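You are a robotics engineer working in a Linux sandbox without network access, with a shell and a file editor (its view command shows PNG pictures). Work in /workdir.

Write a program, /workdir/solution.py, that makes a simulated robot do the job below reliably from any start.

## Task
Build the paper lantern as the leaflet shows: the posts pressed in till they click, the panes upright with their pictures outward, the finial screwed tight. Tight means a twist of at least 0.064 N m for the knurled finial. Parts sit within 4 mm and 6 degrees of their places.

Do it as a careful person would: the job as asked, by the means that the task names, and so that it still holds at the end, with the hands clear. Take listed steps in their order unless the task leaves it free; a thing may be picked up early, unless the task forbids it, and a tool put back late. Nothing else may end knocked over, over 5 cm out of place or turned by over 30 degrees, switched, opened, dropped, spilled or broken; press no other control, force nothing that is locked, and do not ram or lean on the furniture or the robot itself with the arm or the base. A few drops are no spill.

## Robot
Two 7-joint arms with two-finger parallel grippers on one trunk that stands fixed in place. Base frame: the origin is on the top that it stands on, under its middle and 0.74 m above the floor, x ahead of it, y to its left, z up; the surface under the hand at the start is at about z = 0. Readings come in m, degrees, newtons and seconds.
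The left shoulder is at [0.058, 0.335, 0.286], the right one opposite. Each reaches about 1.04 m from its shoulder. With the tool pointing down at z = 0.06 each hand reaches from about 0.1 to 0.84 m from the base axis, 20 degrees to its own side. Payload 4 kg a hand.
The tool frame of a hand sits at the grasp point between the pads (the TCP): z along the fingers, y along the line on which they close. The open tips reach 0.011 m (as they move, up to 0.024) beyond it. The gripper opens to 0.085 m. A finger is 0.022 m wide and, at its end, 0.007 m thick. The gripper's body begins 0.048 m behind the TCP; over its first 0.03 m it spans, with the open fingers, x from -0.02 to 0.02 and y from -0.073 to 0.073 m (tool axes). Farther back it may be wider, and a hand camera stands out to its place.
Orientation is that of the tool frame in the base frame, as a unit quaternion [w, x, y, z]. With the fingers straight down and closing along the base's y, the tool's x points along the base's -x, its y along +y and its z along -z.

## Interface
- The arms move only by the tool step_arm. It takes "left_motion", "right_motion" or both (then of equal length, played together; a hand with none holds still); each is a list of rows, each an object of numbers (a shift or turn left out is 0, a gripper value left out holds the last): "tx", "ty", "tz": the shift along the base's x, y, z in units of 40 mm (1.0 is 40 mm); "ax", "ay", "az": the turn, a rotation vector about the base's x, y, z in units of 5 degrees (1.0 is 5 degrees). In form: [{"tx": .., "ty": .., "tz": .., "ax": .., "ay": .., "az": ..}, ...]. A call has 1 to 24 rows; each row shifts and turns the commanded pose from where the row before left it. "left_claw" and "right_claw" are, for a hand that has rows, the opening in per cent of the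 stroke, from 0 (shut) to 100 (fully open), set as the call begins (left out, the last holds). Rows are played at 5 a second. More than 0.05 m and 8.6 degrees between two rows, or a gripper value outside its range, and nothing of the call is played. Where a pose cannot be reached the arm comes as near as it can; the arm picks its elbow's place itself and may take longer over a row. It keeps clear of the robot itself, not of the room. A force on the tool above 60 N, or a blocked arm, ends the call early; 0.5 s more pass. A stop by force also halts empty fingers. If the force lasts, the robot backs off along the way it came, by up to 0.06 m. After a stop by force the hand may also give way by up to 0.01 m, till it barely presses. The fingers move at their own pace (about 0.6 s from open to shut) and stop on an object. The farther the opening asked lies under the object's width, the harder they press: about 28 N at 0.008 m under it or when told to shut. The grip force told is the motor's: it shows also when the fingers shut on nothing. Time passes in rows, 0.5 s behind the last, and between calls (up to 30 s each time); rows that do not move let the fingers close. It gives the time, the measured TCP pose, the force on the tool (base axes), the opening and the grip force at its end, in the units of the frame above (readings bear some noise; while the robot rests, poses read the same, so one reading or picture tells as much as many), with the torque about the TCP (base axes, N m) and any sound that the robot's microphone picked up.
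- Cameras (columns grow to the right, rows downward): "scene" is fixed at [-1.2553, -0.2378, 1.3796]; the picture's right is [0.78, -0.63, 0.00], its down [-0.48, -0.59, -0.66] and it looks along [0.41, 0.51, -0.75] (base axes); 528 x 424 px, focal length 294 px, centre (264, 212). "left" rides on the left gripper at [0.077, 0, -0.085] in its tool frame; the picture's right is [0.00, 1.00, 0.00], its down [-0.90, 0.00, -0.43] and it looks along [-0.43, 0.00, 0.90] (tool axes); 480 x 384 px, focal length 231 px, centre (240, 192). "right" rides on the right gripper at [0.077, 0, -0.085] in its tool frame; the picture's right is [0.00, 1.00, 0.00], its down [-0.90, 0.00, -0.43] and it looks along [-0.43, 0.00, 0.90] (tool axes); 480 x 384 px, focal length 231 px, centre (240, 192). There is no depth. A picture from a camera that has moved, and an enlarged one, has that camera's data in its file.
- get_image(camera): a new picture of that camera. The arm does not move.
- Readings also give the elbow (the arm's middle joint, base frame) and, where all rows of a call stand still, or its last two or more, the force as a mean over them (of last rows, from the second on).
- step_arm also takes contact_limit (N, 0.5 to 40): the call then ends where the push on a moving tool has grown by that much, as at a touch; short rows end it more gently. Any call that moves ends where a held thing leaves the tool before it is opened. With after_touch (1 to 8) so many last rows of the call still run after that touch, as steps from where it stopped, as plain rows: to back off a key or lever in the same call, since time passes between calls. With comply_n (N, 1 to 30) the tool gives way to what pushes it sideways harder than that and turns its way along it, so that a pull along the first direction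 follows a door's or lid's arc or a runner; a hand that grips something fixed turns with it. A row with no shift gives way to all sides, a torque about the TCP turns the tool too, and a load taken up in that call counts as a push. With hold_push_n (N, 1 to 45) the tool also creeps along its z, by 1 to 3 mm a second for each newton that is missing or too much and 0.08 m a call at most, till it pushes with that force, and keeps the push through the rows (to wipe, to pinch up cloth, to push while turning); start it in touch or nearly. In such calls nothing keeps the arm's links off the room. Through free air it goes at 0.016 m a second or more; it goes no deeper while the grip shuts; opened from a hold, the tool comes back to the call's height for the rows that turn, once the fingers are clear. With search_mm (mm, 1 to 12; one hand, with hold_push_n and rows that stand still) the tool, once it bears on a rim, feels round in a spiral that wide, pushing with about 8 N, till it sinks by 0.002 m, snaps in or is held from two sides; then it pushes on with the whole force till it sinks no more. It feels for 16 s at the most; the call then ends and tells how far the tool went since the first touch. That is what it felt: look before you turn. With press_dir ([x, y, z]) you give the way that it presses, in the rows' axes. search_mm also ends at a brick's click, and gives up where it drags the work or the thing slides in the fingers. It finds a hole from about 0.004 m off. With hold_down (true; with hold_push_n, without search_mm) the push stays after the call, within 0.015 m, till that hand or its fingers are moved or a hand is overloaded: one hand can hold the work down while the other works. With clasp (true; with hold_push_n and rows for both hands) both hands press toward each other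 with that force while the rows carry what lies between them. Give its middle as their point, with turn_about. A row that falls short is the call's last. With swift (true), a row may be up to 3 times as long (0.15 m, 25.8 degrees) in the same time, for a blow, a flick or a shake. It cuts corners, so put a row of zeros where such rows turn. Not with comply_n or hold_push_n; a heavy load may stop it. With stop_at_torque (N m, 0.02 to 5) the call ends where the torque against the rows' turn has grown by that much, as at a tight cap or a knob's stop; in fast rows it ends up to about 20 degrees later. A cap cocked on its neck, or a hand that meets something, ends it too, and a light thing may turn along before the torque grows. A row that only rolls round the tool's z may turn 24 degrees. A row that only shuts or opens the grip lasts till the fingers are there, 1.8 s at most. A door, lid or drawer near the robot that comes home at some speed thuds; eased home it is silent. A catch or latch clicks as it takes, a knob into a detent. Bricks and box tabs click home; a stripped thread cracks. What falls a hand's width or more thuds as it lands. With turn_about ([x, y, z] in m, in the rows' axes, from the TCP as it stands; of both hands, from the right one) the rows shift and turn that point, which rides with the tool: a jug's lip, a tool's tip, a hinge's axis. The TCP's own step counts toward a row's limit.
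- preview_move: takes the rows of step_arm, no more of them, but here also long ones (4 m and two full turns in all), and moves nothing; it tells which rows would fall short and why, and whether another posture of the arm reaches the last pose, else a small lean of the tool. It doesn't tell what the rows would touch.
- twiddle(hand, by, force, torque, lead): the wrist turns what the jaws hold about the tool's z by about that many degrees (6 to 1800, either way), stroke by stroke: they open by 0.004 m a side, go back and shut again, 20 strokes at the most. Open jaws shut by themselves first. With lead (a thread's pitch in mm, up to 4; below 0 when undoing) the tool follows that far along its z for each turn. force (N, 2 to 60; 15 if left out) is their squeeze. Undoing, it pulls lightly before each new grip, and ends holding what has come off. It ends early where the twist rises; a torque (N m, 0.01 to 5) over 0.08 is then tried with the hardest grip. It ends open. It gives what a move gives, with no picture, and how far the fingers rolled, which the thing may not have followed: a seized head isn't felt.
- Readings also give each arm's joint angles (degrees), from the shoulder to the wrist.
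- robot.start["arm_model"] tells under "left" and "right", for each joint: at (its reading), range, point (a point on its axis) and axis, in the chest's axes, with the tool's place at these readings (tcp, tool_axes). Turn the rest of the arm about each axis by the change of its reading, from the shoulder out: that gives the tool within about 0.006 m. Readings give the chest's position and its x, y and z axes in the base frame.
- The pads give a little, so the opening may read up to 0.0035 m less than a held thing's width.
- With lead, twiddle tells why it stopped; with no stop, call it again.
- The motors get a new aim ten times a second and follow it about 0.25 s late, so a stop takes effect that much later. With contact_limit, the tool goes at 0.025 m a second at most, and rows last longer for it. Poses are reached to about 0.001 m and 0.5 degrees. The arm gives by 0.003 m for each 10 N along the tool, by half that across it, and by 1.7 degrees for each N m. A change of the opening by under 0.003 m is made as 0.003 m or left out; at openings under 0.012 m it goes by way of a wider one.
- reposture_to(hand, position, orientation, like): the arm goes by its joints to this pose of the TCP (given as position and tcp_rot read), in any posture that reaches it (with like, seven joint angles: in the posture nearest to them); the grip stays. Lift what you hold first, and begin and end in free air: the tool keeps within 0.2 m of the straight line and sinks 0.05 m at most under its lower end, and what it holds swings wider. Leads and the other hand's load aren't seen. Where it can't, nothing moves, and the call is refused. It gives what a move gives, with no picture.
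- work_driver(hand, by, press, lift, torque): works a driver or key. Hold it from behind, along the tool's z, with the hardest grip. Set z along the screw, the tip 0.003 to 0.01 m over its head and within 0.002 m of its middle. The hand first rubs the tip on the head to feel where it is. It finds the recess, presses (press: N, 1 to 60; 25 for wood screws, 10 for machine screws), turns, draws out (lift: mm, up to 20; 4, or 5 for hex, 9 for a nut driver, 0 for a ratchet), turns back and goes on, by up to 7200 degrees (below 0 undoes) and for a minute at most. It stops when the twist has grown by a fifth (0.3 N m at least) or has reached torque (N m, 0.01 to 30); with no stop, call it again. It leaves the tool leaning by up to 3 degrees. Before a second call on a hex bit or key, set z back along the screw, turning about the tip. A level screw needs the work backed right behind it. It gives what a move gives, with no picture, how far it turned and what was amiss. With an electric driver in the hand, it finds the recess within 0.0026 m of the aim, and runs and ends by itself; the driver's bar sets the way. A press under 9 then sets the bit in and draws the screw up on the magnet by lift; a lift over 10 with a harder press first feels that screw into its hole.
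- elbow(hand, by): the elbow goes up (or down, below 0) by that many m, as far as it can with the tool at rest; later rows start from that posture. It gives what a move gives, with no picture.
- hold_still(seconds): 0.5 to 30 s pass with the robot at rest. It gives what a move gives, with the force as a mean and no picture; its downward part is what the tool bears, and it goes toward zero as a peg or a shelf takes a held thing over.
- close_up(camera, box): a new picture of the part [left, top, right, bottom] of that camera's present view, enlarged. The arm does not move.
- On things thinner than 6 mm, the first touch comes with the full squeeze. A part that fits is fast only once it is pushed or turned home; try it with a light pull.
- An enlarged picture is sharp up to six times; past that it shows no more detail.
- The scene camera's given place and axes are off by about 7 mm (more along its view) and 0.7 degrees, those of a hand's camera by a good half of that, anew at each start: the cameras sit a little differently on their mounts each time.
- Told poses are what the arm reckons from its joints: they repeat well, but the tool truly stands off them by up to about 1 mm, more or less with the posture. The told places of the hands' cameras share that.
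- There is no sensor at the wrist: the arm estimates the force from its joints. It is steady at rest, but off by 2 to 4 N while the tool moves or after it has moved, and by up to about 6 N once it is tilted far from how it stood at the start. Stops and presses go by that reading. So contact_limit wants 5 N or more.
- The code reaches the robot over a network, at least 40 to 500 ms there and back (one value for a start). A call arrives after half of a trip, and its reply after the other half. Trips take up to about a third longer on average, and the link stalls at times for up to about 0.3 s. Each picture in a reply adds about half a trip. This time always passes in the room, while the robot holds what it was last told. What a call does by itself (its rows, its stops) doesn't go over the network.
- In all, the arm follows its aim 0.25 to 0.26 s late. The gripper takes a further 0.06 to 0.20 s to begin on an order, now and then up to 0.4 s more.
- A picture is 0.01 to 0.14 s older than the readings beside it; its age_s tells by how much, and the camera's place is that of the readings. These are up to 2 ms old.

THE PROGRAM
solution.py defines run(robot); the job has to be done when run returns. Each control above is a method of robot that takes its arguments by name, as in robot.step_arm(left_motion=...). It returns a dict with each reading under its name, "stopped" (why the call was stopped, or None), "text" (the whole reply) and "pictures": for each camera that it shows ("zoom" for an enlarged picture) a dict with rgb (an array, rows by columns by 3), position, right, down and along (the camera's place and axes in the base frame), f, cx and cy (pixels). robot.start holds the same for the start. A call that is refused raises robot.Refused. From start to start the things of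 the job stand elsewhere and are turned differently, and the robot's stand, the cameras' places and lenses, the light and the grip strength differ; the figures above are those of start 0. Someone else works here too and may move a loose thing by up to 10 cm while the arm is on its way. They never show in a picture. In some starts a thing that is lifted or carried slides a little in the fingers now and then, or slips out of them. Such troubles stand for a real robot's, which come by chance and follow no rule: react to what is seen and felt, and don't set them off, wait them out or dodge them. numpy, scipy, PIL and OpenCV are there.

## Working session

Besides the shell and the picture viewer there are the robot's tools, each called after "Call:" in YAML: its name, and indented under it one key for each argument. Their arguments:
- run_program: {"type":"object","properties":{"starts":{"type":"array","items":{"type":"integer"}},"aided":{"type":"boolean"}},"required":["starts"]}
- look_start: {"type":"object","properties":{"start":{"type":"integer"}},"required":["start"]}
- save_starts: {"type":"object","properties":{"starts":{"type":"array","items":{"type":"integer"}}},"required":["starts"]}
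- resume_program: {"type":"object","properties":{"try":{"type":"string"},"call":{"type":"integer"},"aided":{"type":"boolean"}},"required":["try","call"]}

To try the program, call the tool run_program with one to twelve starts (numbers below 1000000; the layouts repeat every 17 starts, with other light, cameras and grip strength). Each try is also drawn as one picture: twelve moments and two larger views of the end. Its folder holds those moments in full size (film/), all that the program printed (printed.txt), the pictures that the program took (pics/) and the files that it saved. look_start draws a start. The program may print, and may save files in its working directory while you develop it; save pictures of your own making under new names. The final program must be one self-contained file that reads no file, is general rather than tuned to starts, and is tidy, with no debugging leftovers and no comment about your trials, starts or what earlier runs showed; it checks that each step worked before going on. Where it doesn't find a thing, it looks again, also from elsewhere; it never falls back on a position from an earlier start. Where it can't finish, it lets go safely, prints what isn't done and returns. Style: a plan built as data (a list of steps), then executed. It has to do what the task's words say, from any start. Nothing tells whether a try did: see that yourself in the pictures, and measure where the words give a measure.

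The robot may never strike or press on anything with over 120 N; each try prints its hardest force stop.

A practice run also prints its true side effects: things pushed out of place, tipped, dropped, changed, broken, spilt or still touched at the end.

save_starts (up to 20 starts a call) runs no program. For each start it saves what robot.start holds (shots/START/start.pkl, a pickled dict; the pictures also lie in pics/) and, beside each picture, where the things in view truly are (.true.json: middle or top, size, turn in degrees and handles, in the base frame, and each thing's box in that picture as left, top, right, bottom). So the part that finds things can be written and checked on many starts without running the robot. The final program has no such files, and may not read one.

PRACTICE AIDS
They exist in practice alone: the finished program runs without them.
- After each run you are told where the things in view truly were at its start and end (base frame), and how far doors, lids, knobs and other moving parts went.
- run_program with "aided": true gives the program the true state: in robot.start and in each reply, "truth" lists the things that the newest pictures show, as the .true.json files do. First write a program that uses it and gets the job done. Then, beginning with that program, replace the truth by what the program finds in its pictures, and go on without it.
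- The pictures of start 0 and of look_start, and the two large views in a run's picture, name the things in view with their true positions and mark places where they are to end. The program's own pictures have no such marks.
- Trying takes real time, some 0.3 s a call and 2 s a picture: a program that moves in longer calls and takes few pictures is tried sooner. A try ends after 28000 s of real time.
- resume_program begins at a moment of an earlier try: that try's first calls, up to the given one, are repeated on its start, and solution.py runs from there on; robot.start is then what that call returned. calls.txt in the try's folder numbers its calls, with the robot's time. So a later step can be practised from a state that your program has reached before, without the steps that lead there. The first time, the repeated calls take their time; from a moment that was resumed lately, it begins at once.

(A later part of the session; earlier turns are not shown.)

```bash
cd /workdir && cat src/30_hand.py
```

```text
# ---------------------------------------------------------------- arms

class Hand(Frame):
    """One arm with its gripper and camera; its frame is the tool's."""

    def __init__(self, rig, name):
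        super().__init__()
        self.rig, self.name = rig, name
        self.side = 1.0 if name == "left" else -1.0
        start = rig.reply
        model = start["arm_model"][name]
        chest = shift(*start["chest position"])
        chest[:3, :3] = np.transpose(start["chest axes"])
        foot, self.shoulder, _, elbow, _, wrist, _ = apply(chest, model["point"])
        self.upper_arm = np.linalg.norm(elbow - self.shoulder)
        self.forearm = np.linalg.norm(wrist - elbow)
        self.length = np.linalg.norm(apply(chest, model["tcp"]) - wrist)
        self.swivel_sense = np.sign(model["axis"][0][2])
        self.roll_sense = np.sign(np.dot(model["axis"][6], model["tool_axes"][2]))
        self.column = fixed("column", [stack([(0, 48), (335, 48)], sides=16)], shift(*foot[:2]))
        self.parked = fixed("arm", [limb(self.shoulder, self.shoulder + 0.4 * UP, 0.05)])
        self.read_pose()
        self.resync()
        self.mount = inverse(self.pose) @ told_camera(start["pictures"][name])
        self.lens = Frame(np.eye(4))
        self.table_tint = self.held = None
        self.missed = []

    def reading(self, key):
        return self.rig.reply[f"{self.name}_{key}"]

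    def read_pose(self):
        w, x, y, z = self.reading("tcp_rot")
        self.pose = shift(*self.reading("position"))
        self.pose[:3, :3] = Rotation.from_quat([x, y, z, w]).as_matrix()

    @property
    def opening(self):
        return float(np.clip(self.reading("grip_width"), 0.0, STROKE))

    @property
    def camera(self):
        """The camera's pose in the tool frame, as calibrated."""
        return self.mount @ self.lens.pose

    def wrist(self, pose):
        return apply(pose, [0, 0, -self.length])

    def posture(self, pose):
        """Reach, wrist bend, last joint's angle and elbow for a tool pose, elbow up."""
        wrist = self.wrist(pose)
        reach = np.linalg.norm(wrist - self.shoulder)
        line = unit(wrist - self.shoulder)
        along = (self.upper_arm ** 2 - self.forearm ** 2 + reach ** 2) / (2 * reach)
        out = math.sqrt(max(self.upper_arm ** 2 - along ** 2, 1e-4))
        elbow = self.shoulder + along * line + out * unit(UP - line[2] * line)
        forearm = unit(wrist - elbow) @ pose[:3, :3]
        roll = -self.roll_sense * azimuth(forearm)
        return reach, angle_between(forearm, UP), roll, elbow

    def strain(self, pose):
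        """0 for a comfortable tool pose; over 1 where the joints do not allow it.

        It grows each time that the arm falls short of a pose like this one.
        """
        reach, bend, roll, elbow = self.posture(pose)
        off_other_shoulder = np.linalg.norm(self.wrist(pose) - self.shoulder * [1, -1, 1])
        strain = max(0.0, (0.32 - reach) / 0.064, (reach - 0.64) / 0.078, (bend - 90) / 24,
                     (35 - bend * self.crook(pose, elbow)) / 23, (abs(roll) - 115) / 55,
                     (0.24 - self.swing(pose)) / 0.1, (0.17 - off_other_shoulder) / 0.03)
        gaps = [gap(pose, goal) for goal in self.missed]
        return strain + 0.25 * sum(distance < 0.08 and angle < 10 for distance, angle in gaps)

    def crook(self, pose, elbow):
        """How much a wrist's bend counts: fully downward, partly sideways and not at all upward."""
        x, y, z = unit(self.wrist(pose) - elbow)
        down, aside = unit(np.array([[x * z, y * z, z * z - 1], [-y, x, 0]]) @ pose[:3, 2])
        return math.hypot(max(down, 0.0), 0.7 * aside)

    def swing(self, pose):
        """The wrist's distance from the shoulder's upright axis; less where it is behind it."""
        ahead, aside = (self.wrist(pose) - self.shoulder)[:2]
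        return math.hypot(max(ahead, 0.0), aside)

    @property
    def flipped(self):
        """Whether the wrist has swung over to its other side."""
        return self.reading("joint angles")[5] < 0

    @property
    def twisted(self):
        """Whether the arm has wound itself far out of its upright plane."""
        joints = self.reading("joint angles")
        return abs(joints[2]) > 60 or abs(joints[4]) > 100 or self.flipped

    def untwist(self, goal):
        """Goes by the joints to a pose high in the air, with the arm in its upright plane."""
        _, bend, roll, elbow = self.posture(goal)
        wrist, upper_arm = self.wrist(goal), elbow - self.shoulder
        like = [self.swivel_sense * azimuth(wrist - self.shoulder), angle_between(upper_arm, UP),
                0.0, angle_between(upper_arm, wrist - elbow), 0.0, bend, roll]
        x, y, z, w = Rotation.from_matrix(goal[:3, :3]).as_quat().tolist()
        for _ in range(6):
            with contextlib.suppress(Trouble):
                self.rig.call("reposture_to", hand=self.name, position=goal[:3, 3].tolist(),
                              orientation=[w, x, y, z], like=[float(angle) for angle in like])
                self.resync()
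                return
        raise Trouble(f"the {self.name} arm finds no way to unwind")

    def body(self):
        """The arm and the gripper where they are now."""
        elbow = np.array(self.reading("elbow"))
        wrist, flange = self.wrist(self.pose), apply(self.pose, [0, 0, -0.2])
        arm = [limb(self.shoulder, elbow, 0.05), limb(elbow, wrist, 0.048),
               limb(wrist, flange, 0.046)]
        return [fixed("arm", arm), fixed("gripper", gripper(self.opening), self.pose)]

    def resync(self):
        """Takes the measured pose as the commanded one, after the robot has changed that."""
        self.aim, self.samples = self.pose, 0

    def settle(self):
        """Refines the idea of the commanded pose from a reading in free air."""
        offset, spin = difference(self.aim, self.pose)
        if np.linalg.norm(offset) > 2.2 * MM or np.linalg.norm(spin) > 1.0:
            self.samples = 0
        self.samples += 1
        gain = max(1.0 / self.samples, 0.2)
        self.aim = moved(self.aim, gain * offset, gain * spin)

    def route(self, goals):
        """Poses along straight legs; one turns the long way round if the last joint needs it."""
        start, roll, poses = self.aim, self.reading("joint angles")[6], []
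        for goal in goals:
            offset, _ = difference(start, goal)
            yaw = wrap(azimuth(goal[:3, 1]) - azimuth(start[:3, 1]))
            _, rest = difference(start, moved(goal, spin=(0, 0, -yaw)))
            ways = []
            for swing in (yaw, yaw - math.copysign(360.0, yaw)):
                count = math.ceil(max(np.linalg.norm(offset) / 0.3, 1e-3,
                                      (abs(swing) + np.linalg.norm(rest)) / 45.0))
                leg = [moved(moved(start, offset * k / count, rest * k / count),
                             spin=(0, 0, swing * k / count)) for k in range(1, count + 1)]
                rolls = np.unwrap([roll] + [self.posture(p)[2] for p in [start] + leg], period=360)
                change = rolls[-1] - rolls[1]
                end = roll + change if self.flipped else rolls[-1]
                excess = max(abs(end) - 178.0, 0.0) if abs(change) > 25 else 0.0
                ways.append((excess, abs(swing), end, leg))
            _, _, roll, leg = min(ways, key=lambda way: way[:2])
            poses += leg
            start = goal
        return poses

    def course(self, start, goals):
        """Closely spaced poses on the route from a start through the goals."""
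        poses, dense = self.route([start] + goals)[len(self.route([start])) - 1:], [start]
        for a, b in zip(poses, poses[1:]):
            offset, spin = difference(a, b)
            count = math.ceil(max(np.linalg.norm(offset) / 0.03, np.linalg.norm(spin) / 15, 1))
            dense += [moved(a, offset * k / count, spin * k / count) for k in range(1, count + 1)]
        return dense

    def straightened(self, pose):
        """The tool pointing down: in its place, or nearer to the wrist where that is easier."""
        back = (self.wrist(pose) - pose[:3, 3]) * [1, 1, 0]
        poses = [moved(plumb(pose), share * back) for share in (0, 0.5, 1)]
        return min(poses, key=lambda choice: max(self.strain(choice), 0.5))

    def detours(self, start, goal):
        """Lists of poses to go by: none, farther out from the shoulder, or pointing down.

        Those that strain the arm come last.
        """
        def strain(via):
            return round(max(0.7, *map(self.strain, self.course(start, via + [goal]))), 1)

        poses = self.course(start, [goal])
        halfway = poses[len(poses) // 2]
        outward = unit((halfway[:3, 3] - self.shoulder) * [1, 1, 0] + [0.03, 0, 0])
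        near, far = moved(halfway, 0.1 * outward), moved(halfway, 0.2 * outward)
        first, last = self.straightened(start), self.straightened(goal)
        slanted = max(start[2, 2], goal[2, 2]) > -0.95
        upright = [[first, last], [first, plumb(near), last]] if slanted else []
        return sorted([[], [near], *upright, [far]], key=strain)

    def rows(self, poses, step=None):
        """Rows that lead from the commanded pose through the poses."""
        rows = []
        for start, end in zip([self.aim] + poses, poses):
            offset, spin = difference(start, end)
            count = 1
            if step:
                count = math.ceil(max(np.linalg.norm(offset) / step, 1e-3,
                                      np.linalg.norm(spin) / min(8.4, 600 * step)))
            values = [*(offset / 0.04 / count), *(spin / 5.0 / count)]
            rows += [dict(zip(("tx", "ty", "tz", "ax", "ay", "az"), map(float, values)))] * count
        return rows

    def can_follow(self, goals):
        """Asks the robot whether the arm gets through the poses from where it is."""
        try:
            rows = self.rows(self.route(goals))
            text = self.rig.robot.preview_move(**{f"{self.name}_motion": rows})["text"]
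        except self.rig.robot.Refused:
            return False
        return "fall short" not in text

    def play(self, rows, opening=None, **options):
        """Plays rows, in as many calls as they need, until one is stopped."""
        if opening is not None:
            options[f"{self.name}_claw"] = float(np.clip(100.0 * opening / STROKE, 0.0, 100.0))
        for first in range(0, len(rows), 24):
            options[f"{self.name}_motion"] = rows[first:first + 24]
            reply = self.rig.call("step_arm", **options)
            if reply["stopped"]:
                self.resync()
                break
        if self.held and not self.holds(self.held.grasp):
            self.resync()
            raise Trouble(f"the {self.held.name} has left the fingers")
        return reply

    def holds(self, grasp):
        least = max(grasp.width - grasp.play, 1 * MM)
        return least < self.opening < grasp.width + 3 * MM and self.reading("grasp_force") > 2.5

    def move(self, *goals, step=LONG_STEP, opening=None):
        """Moves through free air."""
        self.follow(self.route(goals), step, opening)

    def follow(self, poses, step, opening):
        """Goes straight from pose to pose, and checks that the last one is reached."""
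        for way in (poses, poses[-1:]):
            stopped = self.play(self.rows(way, step) + [STILL], opening)["stopped"]
            distance, angle = gap(poses[-1], self.pose)
            if not stopped and distance < 5 * MM and angle < 3:
                self.aim = poses[-1]
                self.settle()
                return
            self.resync()
            self.rig.bumps += bool(stopped)
            if stopped:
                raise Trouble(f"the {self.name} hand was {stopped}")
            if distance > 0.03 or angle > 10:
                break
        self.fall_short(poses[-1])

    def sweep(self, way, opening=None):
        """Moves a long way in stages, and lifts the elbow whenever it sinks toward the table."""
        poses = self.route(way)
        for first in range(0, len(poses), 2):
            self.follow(poses[first:first + 2], LONG_STEP, opening)
            height, top = self.reading("elbow")[2], self.posture(self.pose)[3][2]
            if height < min(0.52, top - 0.04) and not self.flipped:
                with contextlib.suppress(Trouble):
                    self.rig.call("elbow", hand=self.name, by=float(top - height))
                self.resync()

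    def fall_short(self, goal):
        self.resync()
        self.missed.append(goal)
        raise Trouble(f"the {self.name} hand does not get to where it should")

    def home_in(self, goal, point, tolerance):
        """Corrects the tool's place until a point of the tool frame is where the goal puts it."""
        for _ in range(4):
            miss = apply(goal, point) - apply(self.pose, point)
            if np.linalg.norm(miss * [1, 1, 0.5]) < tolerance:
                break
            if np.linalg.norm(miss) > 0.01:
                self.fall_short(goal)
            self.play(self.rows([moved(self.aim, 0.8 * miss)]) + [STILL])
        self.aim, self.samples = goal, 0

    def feel(self, *goals, step=3 * MM, force=6.0):
        """Moves slowly until the last goal or a touch; tells whether it touched."""
        touched = bool(self.play(self.rows(list(goals), step), contact_limit=force)["stopped"])
        if not touched:
            self.aim = goals[-1]
        return touched

    def press(self, force, rows=(STILL,) * 4, **options):
        """Pushes straight down with a force, in newtons, for as long as the rows last."""
        self.play(list(rows), hold_push_n=force, press_dir=[0.0, 0.0, -1.0], **options)
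        self.resync()

    def set_opening(self, opening):
        self.play([STILL] * 4, opening)

    def look(self, points=None, margin=1.15):
        """A picture: the whole one, or the enlarged part that holds the points."""
        box = None if points is None else self.frame_box(points, margin)
        if box is None:
            picture = self.rig.robot.get_image(camera=self.name)["pictures"][self.name]
        else:
            picture = self.rig.robot.close_up(camera=self.name, box=box)["pictures"]["zoom"]
        self.pose = told_camera(picture) @ inverse(self.mount)
        view = View(picture, self.lens, self.rig.body(), self.table_tint)
        self.table_tint = view.table_tint
        return view

    def frame_box(self, points, margin):
        """The part of the picture that holds the points; None where that is all of it."""
        whole = self.rig.robot.start["pictures"][self.name]
        size = np.array(whole["rgb"].shape[1::-1], float)
        local = apply(inverse(self.pose @ self.camera), points)
        flat = local[:, :2] / np.maximum(local[:, 2:], 0.02)
        pixels = flat * whole["f"] + [whole["cx"], whole["cy"]]
        low, high = np.clip(pixels.min(0), 0, size), np.clip(pixels.max(0), 0, size)
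        width = 10 * math.ceil(max(margin * ((high - low) / size).max(), 1 / 6) * size[0] / 10)
        if width >= size[0]:
            return None
        extent = size * width / size[0]
        corner = np.round(np.clip((low + high - extent) / 2, 0, size - extent))
        return [round(v) for v in (*corner, *(corner + extent))]

    def viewpoint(self, target, distance, heading, lean):
        """The tool pose from which the camera sees the target in its middle."""
        axes = pointing_down(heading, lean)
        return shift(*(target - apply(axes @ self.camera, [0, 0, distance]))) @ axes


class Rig:
    """The robot with its latest readings."""

    def __init__(self, robot):
        self.robot, self.reply = robot, robot.start
        self.hands = [Hand(self, "left"), Hand(self, "right")]
        self.stand = [make_mast()] + [hand.column for hand in self.hands]
        self.clicks = self.bumps = 0

    def call(self, tool, **arguments):
        try:
            self.reply = getattr(self.robot, tool)(**arguments)
        except self.robot.Refused as refusal:
            raise Trouble(f"{tool} was refused: {refusal}") from refusal
        for hand in self.hands:
            hand.read_pose()
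        heard = " ".join(line for line in self.reply["text"].splitlines() if "heard" in line)
        self.clicks += "snap" in heard or "click" in heard
        return self.reply

    def other(self, hand):
        return self.hands[hand is self.hands[0]]

    def body(self):
        return self.stand + [thing for hand in self.hands for thing in hand.body()]
```

```bash
cd /workdir && cat src/40_scene.py
```

```text
# ---------------------------------------------------------------- the workplace

GOOD_FIT, CLEAR_FIT = 0.5, 0.7
VIEW_SPREAD = (0.4, 0.4, 0.4, 0.04, 0.04, 0.04)
LIFTS = np.array([0.0, 0.04, 0.08, 0.13, 0.19, 0.26, 0.34])


class Terrain:
    """The bare table, and heights to keep above: over clutter on it and over all beyond it."""

    CELL, CLUTTER, BEYOND = 0.01, 0.065, 0.3
    middle, radius = WORK_CENTRE, math.inf

    def __init__(self):
        ticks = np.arange(-0.95, 0.95, self.CELL)
        self.grid = np.dstack(np.meshgrid(ticks, ticks, [0.0])) + WORK_CENTRE
        self.bare = np.zeros(self.grid.shape[:2], bool)
        self.clutter, self.beyond = self.bare.copy(), self.bare.copy()
        self.height = np.zeros(self.bare.shape)

    def spread(self, cells):
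        """Each cell's distance from the nearest of some cells."""
        return cv2.distanceTransform(np.uint8(~cells), cv2.DIST_L2, 3).clip(0, 1e3) * self.CELL

    def chart(self, views, things):
        """Reads the bare table, its edge and the clutter on it from wide views."""
        sights = [evidence([view], [view.depth_map(things)], "table", self.grid) for view in views]
        table, seen = np.max(sights, axis=0)
        self.bare = table > 0.5
        roomy = np.uint8(self.spread(~self.bare) > 0.02)
        _, labels, stats, _ = cv2.connectedComponentsWithStats(roomy)
        large = np.isin(labels, 1 + np.flatnonzero(stats[1:, cv2.CC_STAT_AREA] > 100))
        outline = cv2.convexHull(cv2.findNonZero(np.uint8(self.spread(large) <= 0.03)))
        self.beyond = cv2.fillConvexPoly(np.zeros(large.shape, np.uint8), outline, 1) == 0
        self.clutter = (seen > 0) & ~self.bare & ~self.beyond
        self.discount(things)

    def discount(self, things):
        """Takes known things out of the clutter, and with them whatever is too small to count."""
        for thing in things:
            self.clutter &= thing.distance(self.grid + 0.012 * UP) > 0.03
        self.clutter &= self.spread(self.spread(~self.clutter) > 0.03) < 0.05
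        heaps = self.CLUTTER * np.clip(1.5 - self.spread(self.clutter) / 0.02, 0, 1)
        walls = np.minimum(6 * self.spread(~self.beyond), self.BEYOND)
        self.height = np.maximum(heaps, walls)

    def match(self, thing):
        """The pose in which a large thing covers most clutter; None where it covers little."""
        count = math.ceil(thing.radius / self.CELL) + 3
        patch = np.dstack(np.meshgrid(*[np.arange(-count, count + 1) * self.CELL] * 2, [1 * MM]))
        best = 0.6, None
        for yaw in range(0, int(thing.period), 3):
            outside = thing.solids[0].distance(apply(turn(z=-yaw), patch))
            inner, ring = np.float32(outside < 0), np.float32((outside > 0) & (outside < 0.03))
            kernel = inner / inner.sum() - 0.3 * ring / ring.sum()
            score = cv2.filter2D(np.float32(self.clutter), -1, kernel)
            peak = np.unravel_index(score.argmax(), score.shape)
            if score[peak] > best[0]:
                best = score[peak], shift(*self.grid[peak]) @ turn(z=yaw)
        return best[1]

    def cells(self, points):
        index = np.rint((points - self.grid[0, 0]) / self.CELL).astype(int)
        index = index.clip(0, len(self.grid) - 1)
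        return index[..., 1], index[..., 0]

    def distance(self, points):
        return points[:, 2] - self.height[self.cells(points)]

    def spare(self):
        """How far each cell is from anything but bare table."""
        return self.spread(~self.bare | (self.height > 0))


class Workplace:
    """What is known of the things on the table, and the ways to look at and get about them."""

    def __init__(self, robot):
        self.rig = Rig(robot)
        self.base, self.leaflet = make_base(), make_leaflet()
        self.post_rack, self.pane_rack = make_post_rack(), make_pane_rack()
        self.posts = [make_post() for _ in SOCKETS]
        self.panes = {picture: Pane(picture, paint) for picture, paint in PANE_PAINTS.items()}
        self.tea_light, self.roof, self.finial = make_tea_light(), make_roof(), make_finial()
        self.parts = [*self.posts, self.tea_light, *self.panes.values(), self.roof, self.finial]
        self.terrain = Terrain()

    def known(self, *but):
        """The things whose places are known, but for some and what they carry."""
        things = [self.base, self.leaflet, self.post_rack, self.pane_rack, *self.parts]
        return [t for t in things if t.pose is not None and t not in but and t.carrier not in but]

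    def load(self, carrier):
        return [part for part in self.parts if part.pose is not None and part.carrier is carrier]

    # ------------------------------------------------------------ getting about

    def obstacles(self, hand):
        return self.known(hand) + self.rig.stand + self.rig.other(hand).body()

    def passable(self, hand, start, goals, opening):
        """Whether hand and load keep well off all things on the way through the goals."""
        things = self.known(hand) + [self.terrain]
        robot = self.rig.stand + self.rig.other(hand).body()
        ends = start, goals[-1]
        least_swing = min(0.14, *(hand.swing(pose) - MM for pose in ends))
        least_room = max(-4 * MM, min(0, *(clearance(p, opening, robot)[0] - MM for p in ends)))
        for pose in hand.course(start, goals):
            if (hand.swing(pose) < least_swing or clearance(pose, opening, things)[0] < 0.02
                    or clearance(pose, opening, robot)[0] < least_room):
                return False
            if hand.held:
                dots = apply(pose @ hand.held.pose, hand.held.solids[0].dots(0.012))
                if room(dots, things).min() < 0.02 or room(dots, robot).min() < 0.005:
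                    return False
        return True

    def way_to(self, hand, goal, opening, onward=()):
        """Poses that lead up, across and down to a goal, as low and straight as is safe."""
        start = hand.aim
        for via in hand.detours(start, goal):
            refusals = 0
            for z in min(start[2, 3], goal[2, 3]) + LIFTS:
                first, *across = [at_height(p, max(z, p[2, 3])) for p in [start, *via, goal]]
                up = [first] if z > start[2, 3] + MM else []
                down = [goal] if z > goal[2, 3] + MM else []
                way = up + across + down
                if refusals < 2 and self.passable(hand, first, across, max(hand.opening, opening)):
                    if hand.can_follow(way + list(onward)):
                        return way
                    refusals += 1
        return []

    def travel(self, hand, goal, opening=None, onward=()):
        """Moves to a goal, if there is a safe way to it and the arm could go onward from there."""
        if hand.flipped and not hand.held:
            self.park(hand)
        way = self.way_to(hand, goal, opening or 0.0, onward)
        if not way and hand.twisted:
            self.park(hand)
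            way = self.way_to(hand, goal, opening or 0.0, onward)
        if way:
            hand.sweep(way, opening)
        return bool(way) and (not onward or hand.can_follow(onward))

    def must_travel(self, hand, goal):
        if not self.travel(hand, goal):
            self.park(self.rig.other(hand))
            self.park(hand)
            if not self.travel(hand, goal):
                raise NoGrasp(f"there is no free way for the {hand.name} hand")

    def rise(self, hand, height, step=0.015):
        """Lifts a hand straight up; slantwise or turning where the arm cannot do that."""
        slants = [(0, 0), *itertools.product((10, 25, 50), range(0, 360, 45))]
        ways = [apply(turn(z=heading), [math.tan(math.radians(slant)), 0, 1])
                for slant, heading in slants]
        goals = [moved(hand.aim, height * way) for way in ways]
        if not hand.held:
            goals += [plumb(goals[0]) @ turn(z=roll) for roll in (0, 45, -45, 90, -90)]
        hand.move(next((goal for goal in goals if hand.can_follow([goal])), goals[0]), step=step)

    def perch(self, hand, forward, sideways, lean=2.0):
        """A pose high over the table, with the camera looking toward the other arm."""
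        return shift(forward, hand.side * sideways, 0.42) @ pointing_down(-90 * hand.side, lean)

    def park(self, hand):
        """Takes a hand out of the way, and its arm into an easy posture."""
        lantern = 0.0 if self.base.pose is None else hand.side * self.base.pose[1, 3]
        goal = self.perch(hand, 0.37, max(0.57, lantern + 0.47))
        if gap(hand.pose, goal)[0] > 0.02:
            way = self.way_to(hand, goal, 0.0)
            if way:
                hand.sweep(way)
            else:
                self.rise(hand, max(0.25 - hand.aim[2, 3], 0.0), 0.04)
                with contextlib.suppress(Trouble):
                    self.rise(hand, max(0.36 - hand.aim[2, 3], 0.0), 0.04)
                hand.untwist(goal)
        if hand.twisted:
            hand.untwist(goal)

    # ------------------------------------------------------------ looking

    def vantages(self, hand, points, distances, leans, ignored=()):
        """Poses from which a free hand sees the points, as (worth, heading, pose)."""
        target = (points.min(0) + points.max(0)) / 2
        obstacles = self.obstacles(hand)
        found = []
        for heading, distance, lean in itertools.product(range(0, 360, 20), distances, leans):
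            pose = hand.viewpoint(target, distance, heading, lean)
            strain = hand.strain(pose)
            if strain < 0.85 and clearance(pose, STROKE, obstacles + [self.terrain])[0] > 0.025:
                eye = apply(pose, hand.camera[:3, 3])
                entries = [t.entry(eye, points - eye) for t in obstacles if t not in ignored]
                seen = np.mean(np.min(entries, axis=0) > 0.98)
                found.append((seen - 0.3 * strain - 0.6 * distance / distances[0], heading, pose))
        return found

    def tour(self, hand, things, distances, leans, earlier=(), along=np.zeros(3)):
        """Views of some things, one for each distance, from new headings or along a line."""
        points = np.vstack([thing.extent for thing in things])
        self.park(self.rig.other(hand))
        views, headings = [], [azimuth(view.camera[:3, 2]) for view in earlier]
        for distance in distances:
            def worth(vantage):
                apart = min([abs(wrap(vantage[1] - h)) for h in headings] + [100])
                facing = abs((vantage[2] @ hand.camera)[:3, 2] @ along)
                return vantage[0] + apart / 100 + 2 * facing - gap(hand.pose, vantage[2])[1] / 700

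            ranges = distance * np.array([1, 1.35, 1.8])
            vantages = self.vantages(hand, points, ranges, leans, things)
            for _, heading, pose in sorted(vantages, key=worth, reverse=True)[:4]:
                if self.travel(hand, pose, STROKE):
                    views.append(hand.look(points, 1.2 + 0.03 / np.ptp(points, axis=0).max()))
                    headings.append(heading)
                    break
        return views

    def free_hands(self):
        return [hand for hand in self.rig.hands if not hand.held]

    def hands_by_distance(self, point):
        return sorted(self.rig.hands, key=lambda hand: np.linalg.norm(hand.pose[:3, 3] - point))

    def nearest_hand(self, point):
        """The free hand that works most easily over a point."""
        def unease(hand):
            return abs(np.linalg.norm((point - hand.shoulder)[:2]) - 0.36)
        return min(self.free_hands(), key=unease)

    def survey(self, forward=0.3):
        """Wide views of the whole work area from the free hands."""
        views = []
        for hand in sorted(self.rig.hands, key=lambda hand: -hand.side * hand.pose[1, 3]):
            self.park(hand)
        for hand in self.free_hands():
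            for sideways, lean in ((0.52, 2.0), (0.12, 12.0)):
                if self.travel(hand, self.perch(hand, forward, sideways, lean), STROKE):
                    views.append(hand.look())
            self.park(hand)
        return views

    def spot(self, thing, views, centre, radius, rests, ruled_out=()):
        """Puts a thing where its colours are best seen; tells whether they are seen at all."""
        others = self.known(thing) + list(ruled_out)
        pose, score = max((search(views, thing, rest, centre, radius, others) for rest in rests),
                          key=lambda found: found[1])
        if score > 0.08:
            thing.pose, thing.carrier, thing.askew = pose, None, False
        return score > 0.08

    def looseness(self, thing):
        """How far a thing at rest may be from where it is thought to be."""
        if thing.carrier is self.pane_rack:
            return 1.2, 1.5, 0.3, 0.3, 1.2, 1
        if thing.carrier is self.post_rack:
            return 1.5, 1.5, 0.3, 0.5, 0.5, 2.5
        if thing.holder:
            return 4, 1, 4, 2, 4, 2
        if thing.askew:
            return 2.5, 2.5, 2.5, 3, 3, 3
        yaw = 0 if thing.round and thing.upright else min(12.0, 0.25 / thing.radius)
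        return 4.5, 4.5, 0.3, 0, 0, yaw

    def refine(self, thing, views, spread, reach):
        """Fits a thing to the views; gives the share of its outline that is really there."""
        unknowns = [Unknown(thing, spread, shift(*apply(thing.pose, thing.centre)))]
        unknowns += [Unknown(view, VIEW_SPREAD) for view in views[1:]]
        return fit(views, [thing], unknowns, self.known(thing) + self.load(thing), reach)[thing]

    def open_ground(self, points):
        """Which points lie on the table, and not under the leaflet."""
        on_table = ~self.terrain.beyond[self.terrain.cells(points)]
        return on_table & (self.leaflet.distance(points + MM * UP) > 0)

    def track_down(self, part, views, centre, radius, ruled_out=()):
        """Gives a part the pose, in any attitude, that suits the views best; tells how well."""
        others = self.known(part) + list(ruled_out)
        stray = Stray(views, part, centre, radius, others, self.open_ground)

        def trial():
            support = self.refine(part, views, self.looseness(part), 14 * MM)
            score = stray.score(part.pose)
            return support + score, support * (score > 0.08)

        poses = stray.poses(8)
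        if not poses:
            return 0.0
        part.carrier, part.askew = None, True
        best_outcome([part, *views], poses, trial)
        return best_outcome([part, *views], slid(part.pose), trial)[1]

    def settle(self, part, views):
        """Gives a part the pose, at rest on the table, that suits best; tells how well."""
        centre = part.middle
        poses = [part.pose for rest in part.rests if self.spot(part, views, centre, 0.03, [rest])]
        if not poses:
            return 0.0
        return best_outcome([part, *views], poses,
                            lambda: self.refine(part, views, self.looseness(part), 14 * MM))

    def inspect(self, thing):
        """Looks closely where a thing seems to be; gives the views if it is there."""
        centre, distance = thing.middle, 0.19 + 1.2 * thing.radius
        hand = self.nearest_hand(centre)
        views = self.tour(hand, [thing, *self.load(thing)], (distance,) * 2, (-12, 5))
        if not views:
            return []
        if thing not in self.parts:
            support = self.refine(thing, views, self.looseness(thing), 14 * MM)
        else:
            support = 0.0 if thing.passing else self.settle(thing, views)
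            if support < CLEAR_FIT:
                resting = support, thing.pose, False
                views += self.tour(hand, [thing], (distance,), (-25, -12), views)
                support = self.track_down(thing, views, centre, thing.radius + 0.04)
                fallen = support - 0.05, thing.pose, True
                support, thing.pose, thing.askew = max(resting, fallen, key=lambda found: found[0])
        if support <= GOOD_FIT:
            return []
        self.terrain.discount([thing])
        if thing.round:
            # Its x axis is made to point down, as in its resting poses.
            thing.pose = thing.pose @ turn(z=azimuth(-thing.pose[2, :3]))
        if isinstance(thing, Pane):
            thing.doubtful = True
            self.read_picture(thing, views)
        return views

    def sightings(self, last):
        """Views to search in, with the range: first around the last known place, then all over."""
        def around(point, views):
            area = fixed("area", [block(150, 150, (0, 40))], shift(*point[:2]))
            return views + self.tour(self.nearest_hand(point), [area], (0.4, 0.4), (0, 12), views)

        views = []
        for _ in range(2) if last is not None else ():
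            views = around(last, views)
            yield views, last, 0.22
        yield self.survey(), WORK_CENTRE, WORK_RADIUS
        likeliest = 0.0 if last is None else last[1]
        for aside in sorted((-0.45, -0.15, 0.15, 0.45), key=lambda y: abs(y - likeliest)):
            point = WORK_CENTRE + [0, aside, 0]
            yield around(point, []), point, 0.26

    def locate(self, thing):
        """Finds a thing that is not where it was thought to be; gives close views of it."""
        believed = thing.pose
        last = thing.last_seen if believed is None else thing.middle
        for views, centre, radius in self.sightings(last):
            ruled_out = []

            def sighted():
                if thing in self.parts and radius < WORK_RADIUS:
                    return self.track_down(thing, views, centre, radius, ruled_out) > 0.4
                return self.spot(thing, views, centre, radius, thing.rests, ruled_out)

            while len(ruled_out) < 2 and views and sighted():
                close = self.inspect(thing)
                if close:
                    return close
                ruled_out.append(fixed("mistake", thing.solids, thing.pose))
            thing.pose = believed
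        raise Trouble(f"the {thing.name} is nowhere to be seen")

    def take_stock(self):
        """Finds all things roughly, in wide views."""
        views = self.survey()
        self.terrain.chart(views, [])
        self.leaflet.pose = self.terrain.match(self.leaflet)
        if self.leaflet.pose is None:
            raise Trouble("the leaflet is not to be seen")
        fit(views, [self.leaflet], [Unknown(self.leaflet, (6, 12, 0, 0, 0, 2))], (), 0.03, 4 * MM)

        def sighted(thing, attitudes=1):
            return self.spot(thing, views, WORK_CENTRE, WORK_RADIUS, thing.rests[:attitudes])

        sighted(self.base)
        sighted(self.roof)
        for parts, rack, slots in reversed(self.racks()):
            if sighted(rack):
                for part, slot in zip(parts, slots):
                    part.pose, part.carrier = slot, rack
        sighted(self.tea_light)
        sighted(self.finial, attitudes=2)
        self.terrain.chart(views, self.known())

    def free_spots(self, part):
        """Points on the bare table, well away from all things: a few in easy reach of each arm."""
        spare = self.terrain.spare()
        points, spare = self.terrain.grid[spare > 0.035], spare[spare > 0.035]
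        for thing in self.known(part) + self.rig.stand:
            margin = 0.03 if thing is self.base else 0.0
            spare = np.minimum(spare, thing.distance(points + 0.012 * UP) - margin)
        spots = []
        for hand in self.rig.hands:
            ahead, aside, _ = (points - hand.shoulder).T
            price = (((np.hypot(ahead, aside) - 0.4) / 0.15) ** 2 + np.arctan2(aside, ahead) ** 4
                     + np.linalg.norm(points - self.base.middle, axis=1) / 0.4
                     - np.minimum(spare, 0.09) / 0.03)
            price[spare < 0.035] = math.inf
            for _ in range(4):
                for spot in spots:
                    price[np.linalg.norm(points - spot, axis=1) < 0.07] = math.inf
                if price.min(initial=math.inf) < 2:
                    spots.append(points[price.argmin()])
        return spots

    def racks(self):
        return [(self.posts, self.post_rack, POST_SLOTS),
                (list(self.panes.values()), self.pane_rack, PANE_SLOTS)]

    def base_in(self, view, rough):
        """The base's pose as one view alone shows it; None where it shows it badly."""
        base, others = self.base, self.known(self.base)
        base.pose, _ = search([view], base, np.eye(4), rough[:3, 3], 0.03, others)
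        fit([view], [base], [Unknown(base, (5, 5, 5, 0, 0, 3))], others, 16 * MM)
        mark = base.marks[0].dots(4 * MM) * [1, 0.8, 1]
        mark[:, 0] = 0.5 * (mark[:, 0] + mark[:, 0].mean())
        poses = [base.pose @ turn(z=angle) for angle in SQUARE]
        whiteness = [coverage(view, apply(pose, mark), "white", ())[0] for pose in poses]
        base.pose = poses[int(np.argmax(whiteness))]
        support = fit([view], [base], [Unknown(base, (2, 2, 2, 0.3, 0.3, 1))], others)[base]
        found, base.pose = base.pose, rough
        return found if max(whiteness) > 0.3 and support > 0.6 else None

    def calibrate(self, name):
        """Learns how a hand's camera sits on its mount, from views of the base all round."""
        hand, base = next(hand for hand in self.rig.hands if hand.name == name), self.base
        hand.lens.pose = np.eye(4)
        if base.pose is None:
            self.locate(base)
        views = self.tour(hand, [base], (0.24, 0.34, 0.24, 0.3), (0, 12))
        found = [(view, self.base_in(view, base.pose)) for view in views]
        found = [(view, pose) for view, pose in found if pose is not None]
        if len(found) < 3 or not self.reconcile(hand, *zip(*found)):
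            hand.lens.pose = np.eye(4)
            self.locate(base)
            raise Trouble("the views of the base do not agree")

    def reconcile(self, hand, views, poses):
        """Fits the base and the camera's seat to all views at once; tells whether they agree."""
        base, lens = self.base, hand.lens
        terms = [np.hstack([np.eye(3, 2), -view.camera[:3, :3]]) for view in views]
        terms = np.vstack(terms + [0.1 * np.eye(5)[2:]])
        places = np.concatenate([pose[:3, 3] for pose in poses] + [np.zeros(3)])
        solution = np.linalg.lstsq(terms, places, rcond=None)[0]
        base.pose = shift(*solution[:2]) @ turn(z=azimuth(poses[0][:3, 0]))
        lens.pose = shift(*solution[2:])
        wobbles = [Unknown(view, VIEW_SPREAD, roam=4) for view in views]
        unknowns = [Unknown(base, (3, 3, 0, 0, 0, 1), roam=0),
                    Unknown(lens, (2, 2, 3, 0.5, 0.5, 0.5), roam=0), *wobbles]
        support = fit(views, [base], unknowns, self.known(base), 8 * MM, 1.2 * MM)[base]
        return support > 0.65 and all(gap(w.frame.pose, w.start)[0] < 2 * MM for w in wobbles)

    def read_rack(self, parts, rack, slots):
        """Finds which of the parts stands in which slot of their rack, and which way round."""
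        views = (rack.pose is not None and self.inspect(rack)) or self.locate(rack)
        flat = rack is self.pane_rack
        dummies = [fixed("slot", parts[0].solids, rack.pose @ slot) for slot in slots]
        if flat:
            hand = self.nearest_hand(rack.middle)
            views += self.tour(hand, dummies, (0.36,), (-25, -10), along=rack.pose[:3, 0])
        free = list(dummies)
        lost = [part for part in parts if part.pose is None]
        for part in self.load(rack) + lost:
            shares = [face_shares(dummy, part.paint, views, dummies) for dummy in free]
            shares = [np.average(share, weights=np.abs(weight) + 1e-6) for share, weight in shares]
            if max(shares, default=0.0) > 0.2:
                slot = free.pop(int(np.argmax(shares)))
                part.pose, part.carrier = inverse(rack.pose) @ slot.pose, rack
            elif part.carrier is rack:
                part.forget()
        standing = self.load(rack)
        spread = (0.6, 1.5, 0.3, 0.3, 3, 0.7) if flat else (0.7, 0.7, 0.3, 0.7, 0.7, 2)
        unknowns = [Unknown(part, spread) for part in standing]
        support = fit(views, standing, unknowns, self.known(), 8 * MM)
        for pane in standing if flat else ():
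            self.read_picture(pane, views)
            pane.doubtful = False
        for part in standing:
            if part in lost and part.last_seen is not None and support[part] < GOOD_FIT:
                part.pose = part.carrier = None

    def strip(self, pane, pose, height, paint, views):
        """The share of a paint in a level strip on the picture side of a pane at some pose."""
        grid = itertools.product([-1.2], range(-28, 29, 7), range(height - 3, height + 4, 3))
        points = apply(pose, np.array(list(grid)) * MM)
        facing = [view for view in views if unit(pane.middle - view.eye) @ pose[:3, 0] > 0.3]
        sights = [coverage(view, points, paint, self.known(pane)) for view in facing]
        return np.mean([share for share, visible in sights if visible > 0.5] or [0.0])

    def read_picture(self, pane, views):
        """Turns a pane's pose so that its picture and the snow under it are where they show."""
        def snow(pose):
            white, coloured = (self.strip(pane, pose, 7, p, views) for p in ("paper", pane.paint))
            return white - coloured

        figure, weight = face_shares(pane, None, views, self.known())
        plain_back = (1 - np.minimum(figure / 0.14, 2)) @ weight / (np.abs(weight).sum() + 0.05)
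        snows = np.array([snow(pane.world @ symmetry) for symmetry in pane.symmetries])
        scores = snows + [plain_back * flip[0, 0] + 0.1 * flip[2, 2] for flip in pane.symmetries]
        scores[0] += 0.25
        pane.pose = pane.pose @ pane.symmetries[np.argmax(scores)]
        pane.doubtful = pane.doubtful and snows[np.argmax(scores)] < 0.3

    def shows_top(self, pane, views):
        """Whether a pane's colour is seen to end at its top, from either side."""
        def ends(pose):
            under, over = (self.strip(pane, pose, z, pane.paint, views) for z in (96, 111))
            return under - over > 0.3

        return ends(pane.world) or ends(pane.world @ turn(z=180))
```

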